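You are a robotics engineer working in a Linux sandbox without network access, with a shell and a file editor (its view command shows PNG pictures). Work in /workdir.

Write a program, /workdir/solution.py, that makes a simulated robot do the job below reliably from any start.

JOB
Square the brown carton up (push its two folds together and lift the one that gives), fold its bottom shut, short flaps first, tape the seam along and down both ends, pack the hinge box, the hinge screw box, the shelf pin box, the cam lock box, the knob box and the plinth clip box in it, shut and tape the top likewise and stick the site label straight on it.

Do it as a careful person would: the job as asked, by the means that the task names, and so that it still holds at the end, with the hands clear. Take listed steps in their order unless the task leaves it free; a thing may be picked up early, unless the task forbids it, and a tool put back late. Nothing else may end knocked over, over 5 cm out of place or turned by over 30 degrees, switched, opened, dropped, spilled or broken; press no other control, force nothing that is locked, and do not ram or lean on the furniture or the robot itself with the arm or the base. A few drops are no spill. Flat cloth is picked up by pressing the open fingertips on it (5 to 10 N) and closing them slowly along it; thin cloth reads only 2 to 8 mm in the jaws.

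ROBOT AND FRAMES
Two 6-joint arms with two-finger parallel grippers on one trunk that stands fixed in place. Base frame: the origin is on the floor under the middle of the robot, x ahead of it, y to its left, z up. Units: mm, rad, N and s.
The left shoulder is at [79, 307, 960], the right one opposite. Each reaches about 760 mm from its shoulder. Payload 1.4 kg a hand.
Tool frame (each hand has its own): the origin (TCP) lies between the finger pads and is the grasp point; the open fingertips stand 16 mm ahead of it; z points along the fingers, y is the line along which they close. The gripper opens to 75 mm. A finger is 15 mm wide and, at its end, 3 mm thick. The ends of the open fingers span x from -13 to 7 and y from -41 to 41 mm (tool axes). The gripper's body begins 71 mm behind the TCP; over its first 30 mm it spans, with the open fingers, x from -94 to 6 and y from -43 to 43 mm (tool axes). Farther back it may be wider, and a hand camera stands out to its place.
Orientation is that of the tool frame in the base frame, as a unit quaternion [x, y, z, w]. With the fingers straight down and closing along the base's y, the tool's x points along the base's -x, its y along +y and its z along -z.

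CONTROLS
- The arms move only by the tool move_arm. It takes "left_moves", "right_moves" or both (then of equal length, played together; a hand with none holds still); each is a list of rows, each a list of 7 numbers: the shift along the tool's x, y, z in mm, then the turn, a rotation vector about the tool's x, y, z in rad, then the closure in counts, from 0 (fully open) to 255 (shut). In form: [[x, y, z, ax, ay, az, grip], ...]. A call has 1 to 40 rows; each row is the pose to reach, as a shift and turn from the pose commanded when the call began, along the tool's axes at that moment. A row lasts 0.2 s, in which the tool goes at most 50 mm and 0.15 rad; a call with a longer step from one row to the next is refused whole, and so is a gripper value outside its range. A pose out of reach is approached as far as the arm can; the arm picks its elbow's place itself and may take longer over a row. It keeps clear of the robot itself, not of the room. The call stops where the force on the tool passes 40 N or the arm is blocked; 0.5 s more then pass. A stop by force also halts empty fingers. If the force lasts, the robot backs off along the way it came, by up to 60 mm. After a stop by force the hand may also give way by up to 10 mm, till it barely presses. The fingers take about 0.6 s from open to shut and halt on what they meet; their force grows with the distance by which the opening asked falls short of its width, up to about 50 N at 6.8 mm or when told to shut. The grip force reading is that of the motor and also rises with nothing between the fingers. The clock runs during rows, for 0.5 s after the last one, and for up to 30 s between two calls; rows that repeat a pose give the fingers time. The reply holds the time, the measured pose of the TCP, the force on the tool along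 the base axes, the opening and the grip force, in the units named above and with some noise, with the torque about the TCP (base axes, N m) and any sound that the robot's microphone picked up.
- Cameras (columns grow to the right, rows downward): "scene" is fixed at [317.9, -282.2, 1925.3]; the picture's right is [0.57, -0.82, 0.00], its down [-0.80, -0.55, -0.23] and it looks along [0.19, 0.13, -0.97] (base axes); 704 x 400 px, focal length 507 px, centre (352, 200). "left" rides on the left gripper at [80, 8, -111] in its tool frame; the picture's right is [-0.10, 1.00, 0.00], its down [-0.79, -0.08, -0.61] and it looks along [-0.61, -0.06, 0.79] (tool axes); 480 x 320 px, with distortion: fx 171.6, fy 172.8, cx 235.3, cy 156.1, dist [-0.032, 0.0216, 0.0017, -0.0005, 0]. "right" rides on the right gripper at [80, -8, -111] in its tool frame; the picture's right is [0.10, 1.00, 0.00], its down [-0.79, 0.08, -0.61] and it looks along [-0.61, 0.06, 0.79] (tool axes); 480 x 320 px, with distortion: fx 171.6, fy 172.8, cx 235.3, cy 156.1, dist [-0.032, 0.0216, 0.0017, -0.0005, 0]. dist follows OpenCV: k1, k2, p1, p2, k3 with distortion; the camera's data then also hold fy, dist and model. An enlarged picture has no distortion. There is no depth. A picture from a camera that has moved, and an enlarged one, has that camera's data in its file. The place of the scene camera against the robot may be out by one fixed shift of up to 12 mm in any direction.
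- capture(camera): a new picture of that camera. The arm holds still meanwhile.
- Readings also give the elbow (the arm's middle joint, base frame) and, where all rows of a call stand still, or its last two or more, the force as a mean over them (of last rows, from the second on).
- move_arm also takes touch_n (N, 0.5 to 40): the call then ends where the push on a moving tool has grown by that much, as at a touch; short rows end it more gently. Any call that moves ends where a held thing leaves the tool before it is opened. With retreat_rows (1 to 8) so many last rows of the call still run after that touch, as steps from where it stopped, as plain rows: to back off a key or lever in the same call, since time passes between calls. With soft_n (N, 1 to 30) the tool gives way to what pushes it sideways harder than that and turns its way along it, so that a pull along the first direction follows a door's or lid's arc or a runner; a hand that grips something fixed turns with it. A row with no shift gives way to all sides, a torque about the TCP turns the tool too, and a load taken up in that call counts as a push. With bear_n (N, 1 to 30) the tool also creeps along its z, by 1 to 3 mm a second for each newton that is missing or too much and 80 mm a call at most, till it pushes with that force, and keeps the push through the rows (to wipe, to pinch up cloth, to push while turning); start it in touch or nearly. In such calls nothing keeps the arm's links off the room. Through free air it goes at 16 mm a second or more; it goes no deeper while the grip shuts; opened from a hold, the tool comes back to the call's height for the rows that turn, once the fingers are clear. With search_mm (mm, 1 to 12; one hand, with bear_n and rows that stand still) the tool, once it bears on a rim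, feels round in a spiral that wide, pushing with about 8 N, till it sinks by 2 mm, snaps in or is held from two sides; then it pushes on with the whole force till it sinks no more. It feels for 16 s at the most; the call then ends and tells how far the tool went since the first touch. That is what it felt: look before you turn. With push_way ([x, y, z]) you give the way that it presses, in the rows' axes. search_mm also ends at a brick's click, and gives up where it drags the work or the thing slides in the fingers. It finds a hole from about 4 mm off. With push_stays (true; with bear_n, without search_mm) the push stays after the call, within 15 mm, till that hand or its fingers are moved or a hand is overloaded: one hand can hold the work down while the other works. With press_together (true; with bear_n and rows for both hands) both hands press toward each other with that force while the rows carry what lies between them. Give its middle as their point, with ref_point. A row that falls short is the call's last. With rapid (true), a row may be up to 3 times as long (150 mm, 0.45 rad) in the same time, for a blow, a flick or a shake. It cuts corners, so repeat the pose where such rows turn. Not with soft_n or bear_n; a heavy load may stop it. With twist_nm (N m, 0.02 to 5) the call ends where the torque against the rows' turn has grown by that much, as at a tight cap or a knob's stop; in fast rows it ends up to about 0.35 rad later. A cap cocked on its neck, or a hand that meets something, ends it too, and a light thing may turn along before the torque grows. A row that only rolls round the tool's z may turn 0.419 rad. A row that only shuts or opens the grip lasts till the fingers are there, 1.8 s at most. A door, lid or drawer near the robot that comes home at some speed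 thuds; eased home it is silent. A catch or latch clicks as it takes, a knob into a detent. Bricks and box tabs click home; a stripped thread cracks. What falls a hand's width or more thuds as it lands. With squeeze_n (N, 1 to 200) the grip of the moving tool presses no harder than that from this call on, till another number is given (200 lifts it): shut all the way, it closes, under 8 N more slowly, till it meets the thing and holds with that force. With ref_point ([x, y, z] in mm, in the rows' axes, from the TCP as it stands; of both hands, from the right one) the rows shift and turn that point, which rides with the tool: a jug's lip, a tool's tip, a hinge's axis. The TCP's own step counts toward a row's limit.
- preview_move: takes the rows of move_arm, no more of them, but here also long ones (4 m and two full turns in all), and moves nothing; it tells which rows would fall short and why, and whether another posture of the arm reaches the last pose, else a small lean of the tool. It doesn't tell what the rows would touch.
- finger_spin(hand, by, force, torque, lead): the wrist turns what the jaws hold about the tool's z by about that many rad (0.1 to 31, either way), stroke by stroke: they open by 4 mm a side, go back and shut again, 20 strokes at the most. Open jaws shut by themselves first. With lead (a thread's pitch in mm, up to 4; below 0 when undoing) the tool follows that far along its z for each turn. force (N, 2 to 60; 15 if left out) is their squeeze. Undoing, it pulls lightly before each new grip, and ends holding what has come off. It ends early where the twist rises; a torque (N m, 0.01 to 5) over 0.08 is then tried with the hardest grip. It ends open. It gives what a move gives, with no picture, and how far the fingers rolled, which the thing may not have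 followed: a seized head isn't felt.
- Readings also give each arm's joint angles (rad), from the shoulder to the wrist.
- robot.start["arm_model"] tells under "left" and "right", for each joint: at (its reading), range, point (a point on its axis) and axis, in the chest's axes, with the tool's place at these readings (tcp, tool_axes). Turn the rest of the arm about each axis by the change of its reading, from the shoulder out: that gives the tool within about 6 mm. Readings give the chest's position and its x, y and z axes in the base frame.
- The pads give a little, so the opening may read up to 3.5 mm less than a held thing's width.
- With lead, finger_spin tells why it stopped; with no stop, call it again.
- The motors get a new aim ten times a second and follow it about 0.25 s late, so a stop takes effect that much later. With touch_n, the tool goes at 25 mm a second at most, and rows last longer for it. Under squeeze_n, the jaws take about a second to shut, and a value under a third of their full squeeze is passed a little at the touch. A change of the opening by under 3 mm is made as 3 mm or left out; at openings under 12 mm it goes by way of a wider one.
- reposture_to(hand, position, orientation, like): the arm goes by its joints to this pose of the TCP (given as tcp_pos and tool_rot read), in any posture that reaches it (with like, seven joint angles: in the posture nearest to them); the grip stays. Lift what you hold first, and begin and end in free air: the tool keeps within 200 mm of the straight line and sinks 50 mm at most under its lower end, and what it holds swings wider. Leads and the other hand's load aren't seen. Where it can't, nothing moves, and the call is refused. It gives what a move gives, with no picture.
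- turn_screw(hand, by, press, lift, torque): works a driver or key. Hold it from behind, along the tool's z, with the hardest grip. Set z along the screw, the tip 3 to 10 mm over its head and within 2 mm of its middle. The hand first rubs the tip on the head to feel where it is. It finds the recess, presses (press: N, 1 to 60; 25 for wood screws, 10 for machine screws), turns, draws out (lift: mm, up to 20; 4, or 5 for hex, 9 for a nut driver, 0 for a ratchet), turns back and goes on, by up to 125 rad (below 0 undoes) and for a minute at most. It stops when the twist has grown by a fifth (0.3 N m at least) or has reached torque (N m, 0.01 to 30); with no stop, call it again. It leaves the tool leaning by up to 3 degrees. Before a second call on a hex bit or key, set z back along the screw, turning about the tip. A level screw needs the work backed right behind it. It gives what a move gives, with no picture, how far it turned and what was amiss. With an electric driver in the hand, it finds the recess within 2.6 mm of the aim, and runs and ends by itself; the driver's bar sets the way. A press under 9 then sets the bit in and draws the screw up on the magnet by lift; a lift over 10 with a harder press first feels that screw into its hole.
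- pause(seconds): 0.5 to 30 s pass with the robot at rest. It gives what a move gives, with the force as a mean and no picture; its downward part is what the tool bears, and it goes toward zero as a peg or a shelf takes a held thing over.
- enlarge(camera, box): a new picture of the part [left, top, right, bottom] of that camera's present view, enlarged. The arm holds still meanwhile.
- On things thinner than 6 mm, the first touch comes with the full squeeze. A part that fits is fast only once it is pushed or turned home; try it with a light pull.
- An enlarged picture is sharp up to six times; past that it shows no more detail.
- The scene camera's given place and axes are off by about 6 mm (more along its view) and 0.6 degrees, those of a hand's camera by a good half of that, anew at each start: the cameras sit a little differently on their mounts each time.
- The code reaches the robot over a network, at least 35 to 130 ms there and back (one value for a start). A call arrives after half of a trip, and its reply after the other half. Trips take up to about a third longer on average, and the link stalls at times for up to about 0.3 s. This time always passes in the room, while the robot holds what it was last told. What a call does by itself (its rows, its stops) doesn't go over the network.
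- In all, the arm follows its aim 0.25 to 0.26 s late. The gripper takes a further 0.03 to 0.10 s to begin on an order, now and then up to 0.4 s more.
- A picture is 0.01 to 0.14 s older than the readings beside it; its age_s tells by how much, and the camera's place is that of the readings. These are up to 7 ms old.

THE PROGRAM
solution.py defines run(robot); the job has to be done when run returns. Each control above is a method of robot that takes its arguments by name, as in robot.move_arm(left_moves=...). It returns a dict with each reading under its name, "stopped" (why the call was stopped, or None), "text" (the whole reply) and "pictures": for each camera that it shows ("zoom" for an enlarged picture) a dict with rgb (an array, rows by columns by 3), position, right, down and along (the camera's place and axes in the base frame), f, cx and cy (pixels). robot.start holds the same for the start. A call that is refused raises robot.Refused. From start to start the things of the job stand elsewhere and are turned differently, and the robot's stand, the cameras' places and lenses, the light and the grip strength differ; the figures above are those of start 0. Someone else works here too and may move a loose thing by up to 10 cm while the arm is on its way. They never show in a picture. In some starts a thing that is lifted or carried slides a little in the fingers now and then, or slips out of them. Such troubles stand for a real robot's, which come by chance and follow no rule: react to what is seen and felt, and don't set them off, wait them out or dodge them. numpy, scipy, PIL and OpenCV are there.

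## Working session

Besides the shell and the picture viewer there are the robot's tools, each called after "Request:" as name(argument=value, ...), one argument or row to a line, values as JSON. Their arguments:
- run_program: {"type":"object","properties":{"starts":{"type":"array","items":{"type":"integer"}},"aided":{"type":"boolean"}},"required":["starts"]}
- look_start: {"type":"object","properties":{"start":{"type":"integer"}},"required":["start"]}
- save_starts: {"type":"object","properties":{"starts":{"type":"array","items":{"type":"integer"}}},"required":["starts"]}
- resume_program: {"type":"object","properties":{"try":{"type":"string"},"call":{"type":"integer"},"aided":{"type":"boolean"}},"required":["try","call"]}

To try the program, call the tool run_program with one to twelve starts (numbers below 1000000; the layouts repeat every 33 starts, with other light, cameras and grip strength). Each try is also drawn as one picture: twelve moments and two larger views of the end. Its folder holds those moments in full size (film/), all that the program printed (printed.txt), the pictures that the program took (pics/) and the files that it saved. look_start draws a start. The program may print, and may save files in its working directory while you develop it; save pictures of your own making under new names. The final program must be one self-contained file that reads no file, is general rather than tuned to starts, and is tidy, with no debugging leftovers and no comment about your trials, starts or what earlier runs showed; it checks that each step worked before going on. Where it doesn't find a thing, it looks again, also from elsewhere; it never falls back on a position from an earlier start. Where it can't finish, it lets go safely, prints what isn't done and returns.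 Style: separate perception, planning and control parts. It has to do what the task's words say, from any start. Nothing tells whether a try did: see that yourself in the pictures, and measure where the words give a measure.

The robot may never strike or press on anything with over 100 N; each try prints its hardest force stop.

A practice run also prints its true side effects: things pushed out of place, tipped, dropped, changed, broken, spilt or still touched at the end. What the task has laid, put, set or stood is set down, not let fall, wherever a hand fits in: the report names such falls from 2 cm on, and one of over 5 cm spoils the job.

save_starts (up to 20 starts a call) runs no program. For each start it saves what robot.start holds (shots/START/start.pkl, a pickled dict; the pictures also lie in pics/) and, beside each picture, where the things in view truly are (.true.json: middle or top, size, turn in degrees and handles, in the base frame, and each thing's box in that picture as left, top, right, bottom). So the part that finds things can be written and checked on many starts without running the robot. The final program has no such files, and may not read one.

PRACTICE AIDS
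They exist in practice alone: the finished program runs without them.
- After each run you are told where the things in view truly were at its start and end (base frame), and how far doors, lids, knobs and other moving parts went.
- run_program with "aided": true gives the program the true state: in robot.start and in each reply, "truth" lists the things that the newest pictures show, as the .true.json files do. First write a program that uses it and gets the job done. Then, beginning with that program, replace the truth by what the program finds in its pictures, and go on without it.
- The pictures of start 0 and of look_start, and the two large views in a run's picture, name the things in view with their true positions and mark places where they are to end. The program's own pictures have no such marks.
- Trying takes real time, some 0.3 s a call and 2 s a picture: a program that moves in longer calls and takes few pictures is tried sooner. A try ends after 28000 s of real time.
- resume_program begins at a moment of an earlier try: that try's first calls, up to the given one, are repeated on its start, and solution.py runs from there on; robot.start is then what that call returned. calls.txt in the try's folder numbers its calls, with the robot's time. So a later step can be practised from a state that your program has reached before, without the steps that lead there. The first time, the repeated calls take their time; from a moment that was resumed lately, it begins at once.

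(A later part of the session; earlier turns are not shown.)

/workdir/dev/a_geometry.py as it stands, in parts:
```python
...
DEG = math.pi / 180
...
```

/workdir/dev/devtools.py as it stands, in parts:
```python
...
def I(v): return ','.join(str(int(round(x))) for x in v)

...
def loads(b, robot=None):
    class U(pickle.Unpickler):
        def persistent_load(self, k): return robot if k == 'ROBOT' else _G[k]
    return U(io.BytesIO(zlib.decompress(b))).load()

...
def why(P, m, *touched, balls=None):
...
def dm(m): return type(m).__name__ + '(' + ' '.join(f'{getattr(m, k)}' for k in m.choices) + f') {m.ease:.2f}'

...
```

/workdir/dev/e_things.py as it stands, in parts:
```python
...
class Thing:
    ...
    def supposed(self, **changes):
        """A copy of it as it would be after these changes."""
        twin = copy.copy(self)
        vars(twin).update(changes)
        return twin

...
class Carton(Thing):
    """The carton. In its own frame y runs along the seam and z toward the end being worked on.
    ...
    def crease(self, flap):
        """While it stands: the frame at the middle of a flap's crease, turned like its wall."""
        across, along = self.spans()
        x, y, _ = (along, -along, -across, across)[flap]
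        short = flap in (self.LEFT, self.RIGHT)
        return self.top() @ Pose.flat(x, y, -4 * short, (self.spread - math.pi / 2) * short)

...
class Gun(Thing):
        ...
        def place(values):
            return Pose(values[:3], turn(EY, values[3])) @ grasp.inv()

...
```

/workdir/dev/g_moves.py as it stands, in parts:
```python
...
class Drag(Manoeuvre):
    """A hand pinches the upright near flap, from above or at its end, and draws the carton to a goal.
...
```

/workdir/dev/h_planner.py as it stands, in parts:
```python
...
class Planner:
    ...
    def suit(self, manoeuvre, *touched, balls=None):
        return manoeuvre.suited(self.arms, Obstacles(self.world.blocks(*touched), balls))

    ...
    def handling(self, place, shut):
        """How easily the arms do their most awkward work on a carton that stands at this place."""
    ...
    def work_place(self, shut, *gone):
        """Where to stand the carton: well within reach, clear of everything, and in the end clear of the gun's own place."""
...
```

```bash
cd /workdir/dev; cat h_planner.py; cat devtools.py | sed -n 1,200p
```

```text
# ======================================================================================
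# Planning: where to do what
# ======================================================================================

class Planner:
    """Suits the manoeuvres to the world and picks the places for them."""

    GOOD = 0.45

    def __init__(self, arms, world):
        self.arms, self.world, self.rated = arms, world, {}

    def suit(self, manoeuvre, *touched, balls=None):
        return manoeuvre.suited(self.arms, Obstacles(self.world.blocks(*touched), balls))

    def supposing(self, **things):
        """A planner for the world as it would be with these things changed."""
        planner = copy.copy(self)
        planner.world = copy.copy(self.world)
        vars(planner.world).update(things)
        return planner

    def room_round(self, balls, *touched):
        """The least distance of some balls from what stands on the table."""
        return Obstacles(self.world.blocks(*touched)[1:]).gaps(balls).min()

    def places(self, xs, ys, yaws):
        return [Pose.flat(x, y, self.world.height, yaw) for x, y, yaw in itertools.product(xs, ys, yaws)]

    def squaring(self, *gone):
        """The anchor and the fork that open the carton where it lies, and the ease of it all."""
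        carton = self.world.carton
        base = carton.base()

        @functools.cache
        def after_shift(shift):
            swept = np.vstack([carton.opened(spread * DEG, shift).balls() for spread in (75, 145)])
            room = self.room_round(swept, carton, *gone) / 12
            square = carton.opened(math.pi / 2, shift)
            strayed = square.supposed(place=square.place.moved((-10, -30, 0)))
            return room if room < 0 else min(room, self.standing_up(square).ease, self.standing_up(strayed).ease + 0.3)

        @functools.cache
        def suited(kind, shift, along):
            return self.suit(kind(base, shift=shift, along=along, spread=carton.spread / DEG), carton, *gone)

        def ease_of(option):
            found = min(after_shift(option[0]), ((base @ (option[1], 125, 0))[0] - self.world.edge - 15) / 10)
            for kind in (Anchor, Fork):
                found = found - 1 if found < 0 else min(found, suited(kind, *option).ease)
            return found

        options = itertools.product((0, 25, 50, 75, 100), (0, -18, 18, -32, 32))
        best, found = choose(options, ease_of, lambda option: option[0] / 500 + abs(option[1]) / 300)
        return suited(Anchor, *best), suited(Fork, *best), found

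    def making_room(self, good_enough):
        """Where the gun and then the flat carton have to go for the squaring; None for each that may stay."""
        carton, gun = self.world.carton, self.world.gun
        if self.squaring()[2] > good_enough:
            return None, None

        def ease_of(place):
            moved = carton.supposed(place=place)
            if place is carton.place:
                return min(self.GOOD, self.squaring(gun)[2]) / self.GOOD
            found = min(self.room_round(moved.balls(), carton, gun) / 10, (place.p[0] - self.world.edge - 95) / 10)
            found = found if found < 0 else min(found, *(slide.ease for slide in self.sliding(place, gun)))
            found = found if found < 0 else min(found, self.supposing(carton=moved).squaring(gun)[2])
            return min(self.GOOD, found) / self.GOOD

        x, y, _ = carton.place.p
        places = self.places(x + vec(0, -35, 35, -70, 70, 100), y + vec(0, -25, -50, 25, 50),
                             {carton.place.yaw, np.clip(carton.place.yaw, -3 * DEG, 8 * DEG)})
        place, _ = choose([carton.place, *places], ease_of,
                          lambda place: 0.1 * (place is not carton.place) + carton.place.gap(place)[0] / 500)
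        later = self.supposing(carton=carton.supposed(place=place))
        blocked = later.squaring()[2] < 0.8 * min(self.GOOD, later.squaring(gun)[2])
        blocked |= place is not carton.place and Obstacles(gun.blocks()).gaps(later.world.carton.balls()).min() < 8
        return self.gun_aside(later) if blocked else None, None if place is carton.place else place

    def sliding(self, goal, *gone):
        carton = self.world.carton
        return [self.suit(Slide(carton.place, goal=goal, side=side), carton, *gone) for side in SIDES]

    def carrying_gun(self, goal):
        """The manoeuvre that lays the gun down at a goal; its ease takes in the room that the gun has there."""
        gun = self.world.gun
        balls = gun.load(goal).balls
        room = min(self.room_round(balls, gun) / 15, (balls[:, 0].min() - self.world.edge + 25) / 20)
        if room < 0:
            return GunCarry(gun.place, ease=room - 1)
        carry = self.suit(GunCarry(gun.place, goal=goal), gun)
        return carry.varied(ease=min(room, carry.ease))

    def gun_aside(self, later):
        gun = self.world.gun

        def ease_of(place):
            moved = gun.supposed(place=place)
            found = min(self.carrying_gun(place).ease, later.room_round(gun.load(place).balls, gun) / 15)
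            found = found if found < 0 else min(found, later.supposing(gun=moved).squaring()[2])
            return min(self.GOOD, found) / self.GOOD

        x, y, _ = gun.place.p
        places = self.places(x + vec(0, -50, 40, -100), y - vec(30, 60, 90, 120), vec(15, 0, -15) * DEG)
        return choose(places, ease_of, lambda place: np.dot(gun.place.gap(place), (1 / 500, 0.2)))[0]

    def holding_gun(self, place):
        return self.suit(GunHold(place), self.world.gun)

    def taping(self, grasp):
        return self.suit(Stroke(self.world.carton.top(), grasp=grasp), self.world.carton)

    def steadying(self, stroke, *touched):
        return self.suit(Steady(stroke.frame), *touched, balls=stroke.balls(self.arms["right"]) + (0, 0, 0, 10))

    def gun_parking(self):
        """Where to lay the gun so that it can be taken for taping and is out of the carton's way."""
        world = self.world
        at_work = [world.carton.standing(self.work_place(shut, world.gun), shut) for shut in (False, True)]
        carton = Obstacles([block for each in (world.carton, *at_work) for block in each.blocks()])

        def ease_of(place):
            found = min(1, (carton.gaps(Gun.load(place).balls).min() - 30) / 30)
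            for manoeuvre in (self.holding_gun, self.carrying_gun):
                found = found - 1 if found < 0 else min(found, manoeuvre(place).ease)
            return found

        places = self.places(range(380, 501, 30), range(-505, -641, -15), vec(35, 45, 55, 65) * DEG)
        return choose(places, ease_of, lambda place: math.dist(place.p[:2], (410, -550)) / 400)[0]

    def gun_return(self):
        """Where to put the gun back: as it was found, or as near to that as the hand has room for."""
        home = self.world.gun.home
        places = self.places(*home.p[:2, None] + vec(0, -13, 13, -25, 25), home.yaw + vec(0, 11, -11, -21) * DEG)
        return choose(places, lambda place: min(1, self.carrying_gun(place).ease / self.GOOD),
                      lambda place: np.dot(home.gap(place), (0.01, 1)))[0]

    def handling(self, place, shut):
        """How easily the arms do their most awkward work on a carton that stands at this place."""
        key, world = (*place.p, place.yaw, shut), self.world
        if key not in self.rated:
            carton, movable = Carton().standing(place, shut), (world.carton, world.gun, *world.boxes)
            stroke = Stroke(carton.top(), grasp=GunHold(None, pitch=105).grasp())
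            grasp = BoxGrasp(None, box=world.boxes[0], pitch=84, lean=0, twist=0).grasp()
            awkward = [NearFlap(carton.crease(Carton.NEAR), start=0), FarFlap(carton.crease(Carton.FAR), start=0),
                       RightFlap(carton.crease(Carton.RIGHT)), stroke,
                       *[Stow(place, slot=Pose.flat(30, 0, 7, -math.pi / 2), grasp=grasp)] * shut]
            found = min(self.suit(manoeuvre, *movable).ease for manoeuvre in awkward)
            self.rated[key] = found if found < 0 else min(found, self.steadying(stroke, *movable).ease)
        return self.rated[key]

    def work_place(self, shut, *gone):
        """Where to stand the carton: well within reach, clear of everything, and in the end clear of the gun's own place."""
        world = self.world
        standing = world.carton.standing(Pose(), shut).balls()
        obstacles = Obstacles(world.blocks(world.carton, *gone)[1:])
        gun_at_home = Obstacles(world.gun.supposed(place=world.gun.home).blocks())

        def ease_of(place):
            balls = placed(place, standing)
            found = min(obstacles.gaps(balls).min() / 30, gun_at_home.gaps(balls).min() / 20 if shut else 1,
                        (place.p[0] - world.edge - 90) / 20)
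            return found - 2 if found < 0.2 else min(found, self.handling(place, shut))

        places = self.places(range(425, 501, 15), range(-330, -224, 15), vec(21, 24, 27) * DEG)
        best = Pose.flat(455, -285, world.height, 24 * DEG)
        return choose(places, ease_of, lambda place: np.dot(best.gap(place), (1 / 200, 1)))[0]

    def standing_up(self, carton):
        edge = carton.place.stepped((carton.depth(), -85 * math.cos(carton.spread), 0))
        length = carton.depth() + Carton.HALF_HEIGHT + Carton.FLAP
        landing = EX * (Carton.HALF_WIDTH - (15 if carton.other_end_shut else 0))
        goal = self.work_place(carton.other_end_shut).stepped(-landing)
        return self.suit(StandUp(edge, goal=goal, length=length, landing=landing), carton)

    def dragging(self):
        """The manoeuvre that takes the standing carton to its work place; None if it is near enough."""
        carton = self.world.carton
        goal = self.work_place(carton.other_end_shut)
        shift, angle = carton.place.gap(goal)
        if shift < 14 and angle < 2.5 * DEG:
            return None
        return self.suit(Drag(carton.crease(Carton.NEAR), goal=carton.supposed(place=goal).crease(Carton.NEAR)), carton)

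    def laying_down(self):
        """For both hands, the manoeuvre that lays the carton down with its open end toward the robot."""
        world, carton = self.world, self.world.carton
        foot = carton.place.stepped((Carton.HALF_WIDTH, 0, 0))

        @functools.cache
        def suited(goal, side):
            return self.suit(LayDown(foot, goal=goal, side=side), carton)

        def ease_of(goal):
            laid = carton.laid_down(goal)
            found = min(1, self.room_round(laid.balls(), carton) / 40, (laid.corners()[:, 0].min() - world.edge - 5) / 20)
            for side in SIDES:
                found = found - 1 if found < 0 else min(found, suited(goal, side).ease)
            return found if found < 0 else min(found, self.standing_up(laid).ease)

        goals = self.places(range(290, 441, 25), range(-200, -291, -30), vec(5, 14) * DEG)
        best, _ = choose(goals, ease_of, lambda goal: math.dist(goal.p[:2], (365, -245)) / 400)
        return [suited(best, side) for side in SIDES]

    def taking_box(self, box, sides=("right",), **given):
        options = [self.suit(BoxGrasp(end, box=box, side=side, **given), box) for side in sides for end in box.ends()]
        return max(options, key=lambda grasp: grasp.ease - (abs(grasp.pitch - 84) / 4 + abs(grasp.lean) + abs(grasp.twist)) / 100)

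    def fetching(self, box, pitch):
        """The grasps that bring a box into the right hand at this pitch: that one alone, or by way of another place."""
        plain = dict(lean=0, twist=0)
        direct = self.taking_box(box, pitch=pitch, **plain)
        if direct.ease > self.GOOD:
            return [direct]
        first = self.taking_box(box, SIDES)

        def laying(goal):
            return self.suit(first.varied(frame=goal, **plain), box)

        def ease_of(goal):
            found = min(1, self.room_round(box.load(goal).balls, box) / 30, (goal.p[0] - self.world.edge - 45) / 15)
            found = found - 2 if found < 0 else min(found, laying(goal).ease)
            return found - 1 if found < 0 else min(found, self.taking_box(box.supposed(place=goal), pitch=pitch, **plain).ease)

        yaws = vec(0, -25, 25, -55, 55, -85, 85) * DEG
        goals = self.places(range(270, 541, 30), range(-90, 211, 30), yaws) + self.places(*box.place.p[:2, None], yaws)
        goal, found = choose(goals, ease_of, lambda goal: math.dist(goal.p[:2], (380, 0)) / 500 + abs(goal.yaw) / 10)
        return [direct] if direct.ease > min(first.ease, found) else [first, laying(goal).varied(ease=found)]

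    def next_box(self):
        """The grasps for the first of the loose boxes that the hands have room to fetch."""
        pitch, plans = 55 if len(self.world.carton.contents) < 2 else 84, []
        for box in self.world.loose_boxes():
            plans.append(self.fetching(box, pitch))
            if min(grasp.ease for grasp in plans[-1]) > 0.2:
                break
        return max(plans, key=lambda plan: min(grasp.ease for grasp in plan))

    def slot(self, box):
        """Where the next box goes in the carton: two rows from the right wall on, then on top of these.

        The left end stays empty, so that its flap can be bent far enough in.
        """
        contents = self.world.carton.contents
        row, side = contents[len(contents) % 2::2], 1 if len(contents) % 2 else -1
        if len(row) < 2:
            y, z = sum(each.length + 3 for each in row) + box.length / 2 - 111, 7
        else:
            y, z = -14, 6 + max(each.height for each in row)
        return Pose.flat(side * (box.width / 2 + 4.5), y, z, -math.pi / 2)

    def stowing(self, grasp):
        carton = self.world.carton
        return self.suit(Stow(carton.place, slot=self.slot(grasp.box), grasp=grasp.grasp()), carton)

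    def labelling(self):
        """How to take the label, and how to lay it along the seam on the near half of the carton's top."""
        world = self.world
        close_work = self.supposing(carton=world.carton.supposed(place=world.carton.place.moved(-6 * EZ)))

        @functools.cache
        def suited(side, twist, roll, way):
            place = world.carton.top() @ Pose.flat(-40, 0, 2 - Label.HEIGHT, way * DEG)
            hold = dict(side=side, twist=twist, roll=roll)
            grasp = self.suit(LabelGrasp(world.label.place, **hold), world.label)
            return grasp, close_work.suit(LabelLaying(place, **hold))

        options = [("left", 0, 90, -90), ("left", 0, -90, -90), ("left", -15, 90, -90), ("left", -30, 90, -90),
                   ("right", -45, 90, 90), ("right", -60, 90, 90), ("right", -30, 90, 90), ("right", 0, -90, -90)]
        best, _ = choose(options, lambda option: min(each.ease for each in suited(*option)),
                         lambda option: 0.04 * options.index(option))
        return suited(*best)

    def dabbing(self):
        label, carton = self.world.label, self.world.carton
        return self.suit(Dab(Pose.flat(*label.place.p[:2], carton.top().p[2] + 2, carton.place.yaw)), carton)


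# ---------------- development aids (not part of the final program) ----------------
import traceback, pickle, json, time, sys, io, zlib
np.set_printoptions(precision=1, suppress=True, linewidth=170)
_LOG = ['']; DRY = False; STRICT = False; _G = globals()
def log(*a):
    _LOG.append(' '.join(f'{x:.2f}' if isinstance(x, float) else str(x) for x in a))
    with open('log.txt', 'w') as f: f.write('\n'.join(_LOG) + '\n')
def I(v): return ','.join(str(int(round(x))) for x in v)

class Spy:
    def __init__(self, robot, n0=0):
        self._r = robot; self.n = n0; self.Refused = robot.Refused; self.start = robot.start
        self.truth = {t['name']: t for t in robot.start.get('truth', [])}; self.fresh = list(self.truth); self.clock = 0
    def __getattr__(self, name):
        f = getattr(self._r, name)
        def call(**k):
            r = f(**k); self.n += 1
            self.clock = r.get('clock', self.clock)
            if r.get('truth'):
                self.truth.update({t['name']: t for t in r['truth']}); self.fresh = [t['name'] for t in r['truth']]
            extra = [l for l in r['text'].split('\n') if not l.startswith(('clock', 'left_', 'right_', 'chest', 'taken', 'left joints', 'right joints', 'stops so far'))]
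            if extra and name not in ('enlarge',): log('   !!', self.n, ' | '.join(extra).replace('; the commanded pose is now the measured one','').replace(', approached as far as the arm can',''))
            if r.get('stopped') and STRICT: raise RuntimeError(r['stopped'])
            return r
        return call

class _P(pickle.Pickler):
    def persistent_id(self, o):
        if isinstance(o, type) and _G.get(o.__name__) is o and o.__name__ != 'Rotation': return o.__name__
        if isinstance(o, Spy): return 'ROBOT'
def dumps(o):
    b = io.BytesIO(); _P(b).dump(o); return zlib.compress(b.getvalue(), 3)
def loads(b, robot=None):
    class U(pickle.Unpickler):
        def persistent_load(self, k): return robot if k == 'ROBOT' else _G[k]
    return U(io.BytesIO(zlib.decompress(b))).load()

def checkpoint(job, name):
    job.rig.note(job.rig.robot.pause(seconds=0.5))
    for v in job.eyes.wide.values(): v.rgb = None
    with open(f'cp_{name}.pkl', 'wb') as f: f.write(dumps((job.rig.robot.n, job)))
    log('== checkpoint', name, 'call', job.rig.robot.n, f't{job.rig.robot.clock:.0f}')

def begin(robot):
    spy = Spy(robot)
    if not RESUME: job = Job(spy)
    else:
        spy.n, job = min((loads(b, spy) for b in RESUME), key=lambda c: sum(math.dist(h.read.p, robot.start[s + '_tcp_pos']) for s, h in c[1].rig.hands.items())); job.equip(); job.planner.rated = {}; [vars(h).setdefault('thing', None) for h in job.rig.hands.values()]; job.world.boxes.sort(key=lambda b: [k[0] for k in Box.KINDS].index(b.name))
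    _G['JOB'] = job
    return job

def st(tag, sides=SIDES):
    rig = JOB.rig
    log(f'[{rig.robot.n}] {tag}', *[f'| {s[0]} tip {I(h.at @ TIP)} lag {I(h.at.p - h.aim.p)} push {I(h.push())} g{h.gap:.1f}' for s, h in rig.hands.items() if s in sides])

def zoom(centre, radius, camera='scene'):
    v = JOB.eyes.whole(camera); c = np.array(centre, float)
    return JOB.eyes.view(camera, [c + v.pose.R[:, 1] * radius, c - v.pose.R[:, 1] * radius])

def carton_truth():
    r = JOB.rig.robot; T = r.truth; out = []
    for n in sorted(r.fresh):
        t = T[n]
        if n == 'brown carton': out.append(f"carton {I(t['centre'])} yaw {t['yaw']} tilt {t['tilt']}")
        elif 'carton' in n and 'now' in t and (abs(t['now']) > 1.5): out.append(''.join(w[0] for w in n.split()[2:]) + f" {t['now']:.0f}")
    if out: log('    truth:', ', '.join(out))

def why(P, m, *touched, balls=None):
    arm = P.arms[m.side]; w = P.world; worst = (9, '')
    groups = {'table': w.blocks()[:1], 'stand': list(w.STAND), **{t.name[:6]: t.blocks() for t in w.things() if t.name not in [x.name for x in touched]}}
    for k, s in enumerate(m.outline()):
        r = arm.room(s.pose); q = arm.joints(s.pose)
        worst = min(worst, (r / 12 / DEG, f'step{k} joints {None if q is None else I(q / DEG)}'))
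        if q is None: continue
        worst = min(worst, (arm.room(arm.aim(s, m.load())) / 6 / DEG, f'step{k} aim'))
        B = arm_balls(arm, q, np.vstack([hand_balls(s.opening), m.load().balls])); want = wanted_gaps(B)
        for n, b in groups.items():
            g = Obstacles(b).gaps(B); i = np.argmin(g / want); worst = min(worst, (g[i] / want[i], f'step{k} ball{i} {n} {g[i]:.0f}mm'))
        if balls is not None:
            g = Obstacles(w.STAND[:1], balls).gaps(B); i = np.argmin(g / want); worst = min(worst, (g[i] / want[i] + 1e-6, f'step{k} ball{i} balls {g[i]:.0f}mm'))
    return worst[1]
def dm(m): return type(m).__name__ + '(' + ' '.join(f'{getattr(m, k)}' for k in m.choices) + f') {m.ease:.2f}'

PEEK = True; SAVE = True
def peek(centre=None, radius=230):
    if PEEK and not DRY and JOB.world.carton.place:
        c = JOB.world.carton; v = zoom(c.place.p + (0, 0, 100) if centre is None else centre, radius); carton_truth()
        cv2.imwrite(f'peek_{JOB.rig.robot.n:04d}.jpg', v.rgb[..., ::-1])
def overlay(v,things=(),scale=1.0,hid=True):
    im=v.rgb[...,::-1].copy()
    if hid: im[v.hidden>0.5]=(im[v.hidden>0.5]*0.7+np.array([70,0,70])).clip(0,255)
    for t in things:
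        if t.place:
            for s in t.solids():
                p=v.project(t.place@s)
                if np.abs(p).max()<5000: cv2.polylines(im,[cv2.convexHull((p*8).round().astype(np.int32))],True,(0,255,0),1,cv2.LINE_AA,3)
    return cv2.resize(im,None,fx=scale,fy=scale,interpolation=cv2.INTER_AREA)
def seen(t, was, views, last, fits):
    extra = f' spread {t.spread / DEG:.0f} flaps {I(t.flaps / DEG)}' if isinstance(t, Carton) else ''
    text = f'  saw {t.name} by {"".join(v.camera[0] for v in views)} {last} ' + (f'at {I(t.place.p[:2])}/{t.place.yaw / DEG:.0f} moved {I(t.place.p[:2] - was.p[:2])}/{(t.place.yaw - was.yaw) / DEG:.1f}{extra}' if fits else 'FAILED')
    if 'JOB' not in _G: return print(text)
    n = JOB.rig.robot.n; log(f'[{n}]' + text)
    if SAVE:
        cv2.imwrite(f'saw_{n:04d}.jpg', np.hstack([overlay(v, [t], 320 / v.size[1]) for v in views]))
        slim = [copy.copy(v) for v in views]
        for v in slim: vars(v).pop('tone', None)
        open(f'saw_{n:04d}.pkl', 'wb').write(dumps((t.supposed(place=was), slim)))
FIRST = None; LAST = 99
def dev_step(job, k, step):
    if k < (getattr(job, 'at_step', 0) if FIRST is None else FIRST) or k > LAST + 1: return False
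    if k > getattr(job, 'at_step', 0): job.at_step = k; checkpoint(job, f'{k:02d}'); _LOG[-1] += ' -> ' + step.__name__
    return k <= LAST
```

```bash
cd /workdir/dev; export OMP_NUM_THREADS=1; cat > /tmp/t.py <<'E'
exec(open('/workdir/dev/off.py').read()); exec(open('/workdir/dev/devtools.py').read())
for s in (1,7):
    n,job=loads(open(f'/workdir/runs/079_start{s}/cp_04.pkl','rb').read()); P=job.planner; c=P.world.carton
    g=P.work_place(False); print(s,I(c.place.p),c.place.yaw/DEG,I(g.p),g.yaw/DEG,P.handling(g,False),P.handling(c.place,False))
    for pitch in (90,75,60):
        d=P.suit(Drag(c.crease(Carton.NEAR),goal=c.supposed(place=g).crease(Carton.NEAR),side='right',pitch=pitch),c); print(dm(d),why(P,d,c))
        d=P.suit(Drag(c.crease(Carton.NEAR),goal=c.supposed(place=g).crease(Carton.NEAR),side='left',pitch=pitch),c); print(dm(d),why(P,d,c))
E
timeout 250 python3 /tmp/t.py; cd ..; grep -h "plan Drag" runs/079_*/log.txt | sort | uniq -c; grep -n "plan Drag" -B1 -A3 runs/079_start{0,5,6,9,10,11}/log.txt | cut -c1-200
```

```text
1 440,-252,742 24.162539131206778 455,-285,742 24.0 1.0 0.9449092063973711
Drag(right 90) -1.35 step3 aim
Drag(left 90) -5.77 step0 joints None
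Drag(right 75) 0.07 step0 joints 6,6,83,87,-14,71
Drag(left 75) -5.77 step0 joints None
Drag(right 60) 0.25 step0 joints 17,2,89,85,-30,82
Drag(left 60) -5.77 step0 joints None
7 453,-271,740 24.177470604530384 455,-285,740 24.0 1.0 1.0
Drag(right 90) -1.24 step3 aim
Drag(left 90) -5.77 step0 joints None
Drag(right 75) 0.32 step0 joints 2,8,80,86,-14,67
Drag(left 75) -5.77 step0 joints None
Drag(right 60) 0.65 step0 joints 13,3,88,82,-29,77
Drag(left 60) -5.77 step0 joints None
     10 plan Drag(left 12) 1.00
      1 plan Drag(right 60) 1.00
      1 plan Drag(right 90) 1.00
runs/079_start0/log.txt-53-== checkpoint 08 call 168 t286 -> straighten
runs/079_start0/log.txt:54:plan Drag(left 12) 1.00
runs/079_start0/log.txt-55-[172]  saw carton by srl [0.37, 0.76, 0.76, 0.76] at 465,-303/21 moved 0,0/0.1 spread 88 flaps 84,86,-1,46
runs/079_start0/log.txt-56-[180]  saw carton by srl [0.39, 0.74, 0.74, 0.73] at 466,-301/23 moved -4,-1/-0.7 spread 88 flaps 83,86,2,45
runs/079_start0/log.txt-57-    truth: carton 384,-336,876 yaw -67.0 tilt 90, bbf 42, lbf 87, lw 88, rbf 91
--
runs/079_start5/log.txt-52-== checkpoint 08 call 166 t284 -> straighten
runs/079_start5/log.txt:53:plan Drag(left 12) 1.00
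runs/079_start5/log.txt-54-[170]  saw carton by srl [0.32, 0.84, 0.84, 0.84] at 446,-294/20 moved 0,0/-0.0 spread 89 flaps 82,83,-1,42
runs/079_start5/log.txt-55-[178]  saw carton by srl [0.33, 0.85, 0.84, 0.84] at 454,-287/23 moved -1,-2/-0.8 spread 89 flaps 81,82,2,42
runs/079_start5/log.txt-56-    truth: carton 382,-318,876 yaw -66.0 tilt 90, bbf 40, bw 92, lbf 84, lw 88
--
runs/079_start6/log.txt-52-== checkpoint 08 call 168 t287 -> straighten
runs/079_start6/log.txt:53:plan Drag(left 12) 1.00
runs/079_start6/log.txt-54-[172]  saw carton by srl [0.36, 0.77, 0.76, 0.77] at 455,-291/17 moved 0,0/-0.1 spread 88 flaps 82,81,0,41
runs/079_start6/log.txt-55-[180]  saw carton by srl [0.36, 0.77, 0.77, 0.77] at 453,-288/23 moved -2,-3/-1.1 spread 88 flaps 82,82,2,41
runs/079_start6/log.txt-56-    truth: carton 368,-322,876 yaw -67.0 tilt 90, bbf 40, bw 92, lbf 84, lw 88
--
runs/079_start9/log.txt-60-== checkpoint 08 call 189 t350 -> straighten
runs/079_start9/log.txt:61:plan Drag(left 12) 1.00
runs/079_start9/log.txt-62-[193]  saw carton by srl [0.31, 0.52, 0.85, 0.85] at 444,-291/21 moved -1,-1/-0.1 spread 88 flaps 82,80,-2,42
runs/079_start9/log.txt-63-[201]  saw carton by srl [0.31, 0.83, 0.65, 0.83] at 455,-286/23 moved 0,-1/-0.9 spread 88 flaps 82,84,0,41
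runs/079_start9/log.txt-64-    truth: carton 374,-319,876 yaw -66.0 tilt 90, bbf 41, lbf 84, lw 88, rbf 93
--
runs/079_start10/log.txt-52-== checkpoint 08 call 166 t298 -> straighten
runs/079_start10/log.txt:53:plan Drag(right 60) 1.00
runs/079_start10/log.txt-54-[171]  saw carton by srl [0.32, 0.81, 0.81, 0.81] at 449,-311/21 moved 0,0/0.1 spread 88 flaps 84,85,-2,40
runs/079_start10/log.txt-55-[179]  saw carton by srl [0.31, 0.83, 0.83, 0.83] at 456,-303/24 moved 1,-3/-0.1 spread 88 flaps 84,85,0,39
runs/079_start10/log.txt-56-    truth: carton 383,-329,876 yaw -65.0 tilt 90, bbf 41, bw 92, lbf 85, lw 88
--
runs/079_start11/log.txt-228-== checkpoint 14 call 452 t769 -> straighten
runs/079_start11/log.txt:229:plan Drag(right 90) 1.00
runs/079_start11/log.txt-230-[456]  saw carton by srl [0.32, 0.95, 0.95, 0.95] at 453,-297/24 moved 0,0/-0.1 spread 93 flaps 1,-1,0,0
runs/079_start11/log.txt-231-[464]  saw carton by srl [0.3, 0.93, 0.93, 0.93] at 456,-301/25 moved -14,-1/0.6 spread 93 flaps 1,-1,2,0
runs/079_start11/log.txt-232-    truth: carton 545,-262,792 yaw -66.0 tilt 90, bbf 90, bw 92, lbf 90, lw 88
```

```bash
cd /workdir; for s in 0 6; do echo "## $s"; sed -n '/checkpoint 09/,$p' runs/079_start$s/log.txt | cut -c1-200; done
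```

```text
## 0
== checkpoint 09 call 181 t299 -> seal
plan Clasp(78 90 -45) 1.00 NearFlap(1) 1.00
[186]  saw carton by sr [0.38, 0.79, 0.79, 0.8] at 466,-301/23 moved 0,0/-0.1 spread 88 flaps 83,88,-1,41
[193]  saw carton by srl [0.36, 0.81, 0.8, 0.81] at 465,-302/23 moved -1,-1/-0.3 spread 90 flaps 83,88,73,41
    truth: carton 383,-337,876 yaw -67.0 tilt 90, bbf 42, bw 92, fbf 74, lbf 89, lw 88
[195] clasp | l tip 408,-236,937 lag 13,-24,98 push -1,3,-8 g3.4 | r tip 485,-344,954 lag 13,4,32 push 1,0,-10 g74.9
    truth: carton 383,-338,876 yaw -67.0 tilt 90, bbf 56, bw 92, fbf 77, lbf 89, lw 88, rbf 91
[198] flat | l tip 390,-190,938 lag -3,-2,-11 push -1,3,1 g20.2 | r tip 473,-340,934 lag 24,14,60 push 2,0,-21 g45.1
[201]  saw carton by srl [0.4, 0.8, 0.81, 0.8] at 461,-293/23 moved -4,10/0.5 spread 88 flaps 90,90,90,90
[201]  saw carton by srl [0.37, 0.78, 0.77, 0.77] at 461,-293/24 moved -4,10/0.8 spread 88 flaps 90,90,45,89
[201]  saw carton by srl [0.36, 0.7, 0.7, 0.7] at 461,-293/24 moved -4,10/0.7 spread 88 flaps 90,90,90,45
[201]  saw carton by srl [0.36, 0.66, 0.66, 0.66] at 461,-293/24 moved -4,10/0.8 spread 88 flaps 90,90,45,45
    truth: carton 380,-328,876 yaw -66.0 tilt 90, bbf 83, bw 92, fbf 90, lbf 90, lw 88
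[204] pressed | l tip 429,-227,921 lag 64,-97,166 push -1,1,-17 g40.2
   press [ -3.7  75.9 -13.5]
    truth: carton 380,-328,876 yaw -66.0 tilt 90, bbf 90, bw 92, fbf 90, lbf 90, lw 88, rbf 91
plan GunHold(105) 0.18
[209]  saw tape gun by srl [0.51, 0.82, 0.82, 0.82] at 447,-599/49 moved 0,-1/0.5
[212] lifted | r tip 435,-643,824 lag -8,-5,-23 push 0,0,0 g21.8
plan Stroke() 1.00
[216]  saw carton by sl [0.37, 0.76, 0.76, 0.77] at 461,-293/24 moved 1,0/0.4 spread 88 flaps 90,90,90,88
   held [-1.4 -1.7 -0.1] 0.06 1.00 roller [-1.3  1.7 -0.1]
   !! 220 heard: rip
   roller (-132, -45, 82) arms 188 203 0,8,1 trim 0,0,0 push [ 0.5  4.7 -0.9]
   roller (-132, -45, 82) arms 187 203 1,4,1 trim 0,0,-1 push [ 0.3  4.9 -0.9]
   roller (-132, -33, 82) arms 181 204 0,4,-4 trim 0,0,-1 push [-0.8  5.1  0.5]
   roller (-132, -20, 82) arms 175 204 -1,4,-2 trim 0,0,1 push [-0.5  5.   0.5]
   !! 224 heard: rip
   roller (-132, -8, 82) arms 171 204 0,3,0 trim 0,0,2 push [-0.3  5.2  0.3]
plan Steady(-112 8) 1.00
   held [ 1.3 -1.8 -0. ] -0.50 1.00 roller [ 1.3  1.8 -1.2]
   !! 229 heard: snap, rip
   roller (-110, 12, 76) arms 152 186 1,-1,2 trim 0,0,0 push [ 0.3 -0.  -7.2]
   roller (-108, 12, 76) arms 152 186 0,-4,0 trim -1,1,0 push [-0.4  0.3 -6.4]
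   !! 231 heard: rip
   roller (-85, 12, 74) arms 132 162 -2,-6,0 trim -1,3,0 push [ 0.1  0.7 -6.5]
   !! 232 heard: rip
   roller (-55, 12, 72) arms 100 132 -2,-5,0 trim 0,6,0 push [-0.1  0.8 -6.4]
   !! 233 heard: rip
   roller (-25, 12, 71) arms 67 108 0,-2,0 trim 1,8,0 push [-0.4  1.  -6.2]
   !! 234 heard: rip
   roller (4, 12, 70) arms 37 92 -1,1,0 trim 1,9,0 push [ 0.2  0.7 -6.8]
   roller (4, 12, 70) arms 80 187 -1,-1,0 trim 0,0,0 push [ 0.6  0.1 -7.3]
   !! 237 heard: rip
   roller (30, 12, 63) arms 63 173 -2,-5,0 trim 1,1,0 push [ 0.1  0.6 -6.8]
   !! 238 heard: rip
   roller (58, 12, 54) arms 46 161 -3,-2,0 trim 1,3,0 push [ 1.1 -0.  -7.4]
   !! 239 heard: rip
   roller (82, 12, 46) arms 40 120 -2,-1,-1 trim 3,4,0 push [ 0.9  0.1 -7.2]
   !! 240 heard: rip
   roller (100, 12, 42) arms 43 85 -1,-1,0 trim 4,4,0 push [ 0.3  0.5 -6.9]
   roller (112, 12, 42) arms 50 66 -1,12,-17 trim 4,5,0 push [ 0.5 -0.4 -4.2]
   held [ 1.9 -1.2 -0.2] 1.04 1.00 roller [1.8 1.2 4. ]
   !! 246 heard: rip
   roller (133, -12, 42) arms 56 51 -10,-16,6 trim 0,0,0 push [ 1.1 -4.5 -1. ]
   roller (133, -14, 42) arms 49 53 -2,-13,4 trim 5,0,-3 push [ 1.7 -5.4 -1.7]
   !! 248 heard: rip
   roller (133, -25, 42) arms 49 51 2,-9,2 trim 6,0,-5 push [ 1.3 -5.4 -1.7]
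   !! 249 heard: rip
   roller (133, -35, 41) arms 48 48 4,-5,-1 trim 5,0,-6 push [ 0.6 -5.4 -1.2]
   roller (133, -44, 40) arms 51 46 1,-6,-2 trim 3,0,-6 push [-0.2 -4.7 -0.6]
   !! 251 heard: snap
[259]  saw tape gun by sr [0.52, 0.78, 0.8, 0.78] at 450,-596/50 moved 3,3/1.4
TROUBLE 259 the strip of tape has a gap
    truth: carton 387,-336,876 yaw -63.0 tilt 90, bbf 90, bw 92, fbf 90, lbf 90, lw 88
[265]  saw carton by sl [0.38, 0.73, 0.73, 0.71] at 468,-295/28 moved 6,-2/3.7 spread 88 flaps 46,39,89,75
[265]  saw carton by sl [0.35, 0.78, 0.79, 0.78] at 467,-295/27 moved 6,-2/3.7 spread 88 flaps 47,74,39,54
plan Clasp(78 90 -45) 1.00 NearFlap(1) 1.00
[270]  saw carton by srl [0.28, 0.8, 0.8, 0.8] at 466,-296/27 moved -1,-1/-0.5 spread 88 flaps 54,76,40,53
TROUBLE 273 the fingers missed the flap
    truth: carton 387,-336,876 yaw -63.0 tilt 90, bbf 90, bw 92, fbf 90, lbf 90, lw 88, rbf 91
[280]  saw carton by srl [0.27, 0.75, 0.75, 0.76] at 466,-295/27 moved 0,1/0.1 spread 89 flaps 50,83,37,53
[280]  saw carton by srl [0.27, 0.75, 0.75, 0.75] at 466,-295/27 moved 0,1/0.1 spread 89 flaps 50,83,37,53
plan Clasp(78 90 -45) 1.00 NearFlap(1) 1.00
[285]  saw carton by srl [0.28, 0.79, 0.79, 0.79] at 467,-296/27 moved 1,0/0.2 spread 87 flaps 54,84,39,53
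TROUBLE 288 the fingers missed the flap
    truth: carton 387,-336,876 yaw -63.0 tilt 90, bbf 90, bw 92, fbf 90, lbf 90, lw 88, rbf 91
[295]  saw carton by srl [0.27, 0.73, 0.73, 0.74] at 466,-295/27 moved -1,0/-0.3 spread 89 flaps 44,82,37,53
[295]  saw carton by srl [0.26, 0.73, 0.73, 0.74] at 466,-295/27 moved -1,0/-0.3 spread 89 flaps 44,82,37,53
plan Clasp(78 90 -45) 1.00 NearFlap(1) 1.00
[300]  saw carton by srl [0.28, 0.79, 0.79, 0.79] at 467,-296/27 moved 1,0/0.2 spread 87 flaps 53,83,39,53
TROUBLE 303 the fingers missed the flap
    truth: carton 387,-336,876 yaw -63.0 tilt 90, bbf 90, bw 92, fbf 90, lbf 90, lw 88, rbf 91
GAVE UP 307 the fingers missed the flap
## 6
== checkpoint 09 call 181 t301 -> seal
plan Clasp(78 90 -45) 1.00 NearFlap(1) 1.00
[186]  saw carton by sr [0.32, 0.74, 0.74, 0.74] at 453,-289/23 moved 0,0/0.3 spread 88 flaps 80,85,0,38
[193]  saw carton by srl [0.35, 0.71, 0.72, 0.72] at 454,-286/23 moved 1,3/-0.4 spread 91 flaps 80,85,72,31
    truth: carton 370,-322,876 yaw -67.0 tilt 90, bbf 31, bw 91, fbf 74, lbf 89, lw 89
[195] clasp | l tip 405,-217,938 lag 23,-18,98 push -1,0,-9 g2.9 | r tip 458,-336,946 lag -2,-4,27 push 3,2,-11 g74.8
    truth: carton 383,-316,876 yaw -66.0 tilt 90, bbf 71, bw 92, fbf 74, lbf 89, lw 88, rbf 94
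[198] flat | l tip 381,-177,941 lag 0,-2,-5 push -1,3,1 g19.9 | r tip 450,-338,934 lag 13,2,61 push 2,3,-25 g68.2
[201]  saw carton by srl [0.35, 0.78, 0.78, 0.78] at 465,-280/25 moved 11,6/2.4 spread 89 flaps 90,90,90,90
[201]  saw carton by srl [0.34, 0.76, 0.76, 0.76] at 465,-281/25 moved 10,5/2.4 spread 89 flaps 90,90,45,89
[201]  saw carton by srl [0.37, 0.85, 0.85, 0.85] at 464,-280/25 moved 10,5/2.3 spread 89 flaps 90,90,90,44
[201]  saw carton by srl [0.35, 0.81, 0.81, 0.82] at 464,-281/25 moved 10,5/2.3 spread 89 flaps 90,90,45,44
    truth: carton 381,-317,876 yaw -65.0 tilt 90, bbf 41, bw 92, fbf 73, lbf 89, lw 88
TROUBLE 201 a long flap got away
    truth: carton 381,-317,876 yaw -65.0 tilt 90, bbf 41, bw 92, fbf 73, lbf 89, lw 88, rbf 94
[208]  saw carton by srl [0.38, 0.72, 0.7, 0.73] at 463,-281/25 moved -2,0/-0.2 spread 89 flaps 66,100,57,41
[208]  saw carton by srl [0.35, 0.77, 0.77, 0.77] at 463,-281/25 moved -1,-1/-0.1 spread 89 flaps 66,83,41,40
plan Clasp(78 90 -45) 1.00 NearFlap(1) 1.00
[213]  saw carton by srl [0.35, 0.79, 0.75, 0.79] at 463,-281/25 moved 1,0/0.3 spread 88 flaps 68,84,39,39
[220]  saw carton by srl [0.35, 0.75, 0.73, 0.74] at 465,-279/25 moved 1,2/-0.2 spread 90 flaps 73,83,73,38
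    truth: carton 381,-317,876 yaw -65.0 tilt 90, bbf 41, bw 92, fbf 74, lbf 89, lw 88
[222] clasp | l tip 408,-216,938 lag 18,-21,99 push -1,2,-9 g2.9 | r tip 486,-321,950 lag 12,4,31 push 1,1,-10 g74.8
    truth: carton 381,-317,876 yaw -65.0 tilt 90, bbf 57, bw 92, fbf 76, lbf 89, lw 88, rbf 94
[225] flat | l tip 387,-171,940 lag -1,-1,-6 push -1,2,1 g19.9 | r tip 475,-319,930 lag 24,13,60 push 1,0,-21 g49.1
[228]  saw carton by srl [0.36, 0.82, 0.82, 0.83] at 461,-274/25 moved -4,5/0.1 spread 89 flaps 90,90,90,90
[228]  saw carton by srl [0.35, 0.75, 0.74, 0.75] at 461,-274/25 moved -3,5/0.2 spread 89 flaps 90,90,45,88
[228]  saw carton by srl [0.34, 0.71, 0.71, 0.71] at 461,-274/25 moved -4,5/0.2 spread 89 flaps 90,90,90,45
[228]  saw carton by srl [0.34, 0.68, 0.68, 0.68] at 461,-274/25 moved -3,5/0.3 spread 89 flaps 90,90,45,45
    truth: carton 378,-310,876 yaw -64.0 tilt 90, bbf 83, bw 92, fbf 90, lbf 90, lw 88
[231] pressed | l tip 430,-210,924 lag 67,-97,166 push -2,2,-16 g39.9
   press [-1.7 73.8 -8.1]
    truth: carton 378,-310,876 yaw -64.0 tilt 90, bbf 90, bw 92, fbf 90, lbf 90, lw 88
plan GunHold(105) 1.00
[235]  saw tape gun by rl [0.52, 1.0, 1.0, 1.0] at 409,-598/35 moved -1,0/0.4
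   !! 238 stopped in row 7 (right hand): the held thing left the tool
TROUBLE 238 stopped in row 7 (right hand): the held thing left the tool; the commanded pose is now the measured one
    truth: carton 379,-314,876 yaw -64.0 tilt 90, bbf 67, bw 92, fbf 70, lbf 89, lw 88, rbf 94
[243]  saw tape gun by rl [0.5, 0.93, 0.93, 0.93] at 407,-612/39 moved -13,-15/3.2
plan GunHold(105) 1.00
[247]  saw tape gun by rl [0.54, 0.99, 0.99, 0.99] at 407,-612/38 moved 0,0/-0.3
[250] lifted | r tip 386,-654,822 lag -10,-4,-21 push 0,0,0 g21.8
plan Stroke() 1.00
[253]  saw carton by s [0.36, 0.99, 0.99, 0.99] at 463,-277/26 moved 2,-4/0.6 spread 87 flaps 90,89,90,89
   held [ 0.1 -1.6 -0.1] 0.67 1.00 roller [0.  1.6 2.2]
   !! 257 heard: rip
   roller (-132, -45, 82) arms 163 192 0,26,-3 trim 0,0,0 push [-0.1  3.6 -0.5]
   roller (-132, -45, 82) arms 162 191 0,22,-2 trim 0,0,1 push [-0.5  3.8  0. ]
   roller (-132, -33, 82) arms 161 192 -3,20,-4 trim 0,0,2 push [-0.3  4.1  0.6]
   !! 260 heard: rip
   roller (-132, -20, 82) arms 156 195 -1,20,-1 trim 1,0,4 push [-0.   4.1  0.3]
   !! 261 heard: rip
   roller (-132, -8, 82) arms 141 189 -3,28,-4 trim 2,0,5 push [-0.   3.5  0.7]
plan Steady(-112 8) 1.00
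   held [ 3.8 -1.9 -0.1] 0.01 1.00 roller [3.6 1.9 1. ]
   roller (-110, 12, 76) arms 135 159 -28,2,-36 trim 0,0,0 push [-0.1  1.8 -1.4]
   roller (-108, 12, 76) arms 133 159 -20,0,-43 trim 14,-1,0 push [-0.1  2.1 -0.5]
   !! 268 heard: snap
   roller (-85, 12, 74) arms 105 137 -13,-12,-42 trim 24,-1,0 push [-0.   3.2 -0.3]
   roller (-55, 12, 72) arms 70 107 -9,-20,-38 trim 31,5,0 push [-0.2  4.3 -0.6]
   roller (-25, 12, 71) arms 44 86 -10,-44,-31 trim 35,15,0 push [-1.1  8.1  0.9]
   roller (4, 12, 70) arms 14 53 -18,-55,-20 trim 40,37,0 push [-0.6 11.9  0. ]
   roller (4, 12, 70) arms 102 70 -52,24,-56 trim 0,0,0 push [-0.3  0.1 -0.1]
   roller (30, 12, 63) arms 68 56 -32,4,-59 trim 26,-12,0 push [ 0.7 -0.1 -1.1]
   roller (58, 12, 54) arms 24 25 -7,-21,-47 trim 42,-14,0 push [ 0.8  1.2 -1.9]
   roller (82, 12, 46) arms 6 51 12,-1,-43 trim 45,-4,0 push [ 0.8  0.  -1.6]
   roller (100, 12, 42) arms 2 27 17,4,-37 trim 39,-3,0 push [ 1.4 -1.  -2.1]
   roller (112, 12, 42) arms 8 23 14,4,-33 trim 30,-5,0 push [ 1.2 -1.  -2.2]
   held [ 4.8 -0.2 -0. ] 0.62 0.65 roller [4.7 0.2 3.2]
   roller (133, -12, 42) arms 46 34 -27,-48,16 trim 0,0,0 push [ 0.5 -1.  -1.1]
   roller (133, -14, 42) arms 34 28 -10,-48,17 trim 14,0,-8 push [ 0.9 -2.  -3.3]
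   roller (133, -25, 42) arms 27 29 3,-45,28 trim 19,0,-16 push [ 2.8 -5.1 -8.3]
   roller (133, -35, 41) arms 26 35 15,-40,39 trim 17,0,-31 push [  4.8  -8.3 -14.7]
   roller (133, -44, 40) arms 26 36 17,-41,51 trim 10,0,-50 push [  8.4 -12.1 -22.9]
[295]  saw tape gun by r [0.53, 1.0, 1.0, 1.0] at 411,-616/40 moved 4,-4/2.0
TROUBLE 295 the strip of tape has a gap
    truth: carton 211,28,863 yaw -45.0 tilt 88, bbf 52, bw 92, lbf 89, ltf 2, lw 88
   !! 297 left hand out of reach: row 4 (row 4: joint 4 at its end (1 is at the shoulder); short by 11.0 mm and 0.035 rad)
[300]  saw carton by s [-0.2] FAILED
[300]  saw carton by s [-0.2] FAILED
[301]  saw carton by s [0.03] FAILED
[301]  saw carton by s [0.04] FAILED
[308]  saw carton by srl [0.09, 0.11, 0.13, 0.04, np.float64(2.6)] at 307,-107/14 moved -156,170/-11.6 spread 74 flaps 94,89,88,92
[308]  saw carton by srl [0.09, 0.12, 0.13, 0.15, np.float64(1.7)] at 315,-129/18 moved -148,148/-7.6 spread 105 flaps 97,91,51,50
[313]  saw carton by srl [0.08, 0.08, 0.08, 0.07] at 323,-175/10 moved -140,102/-16.1 spread 83 flaps 64,89,90,101
[313]  saw carton by srl [0.07, 0.09, 0.14, 0.06, np.float64(3.2)] at 319,-117/32 moved -144,161/5.8 spread 97 flaps 90,89,33,33
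GAVE UP 313 the carton is not to be seen
```

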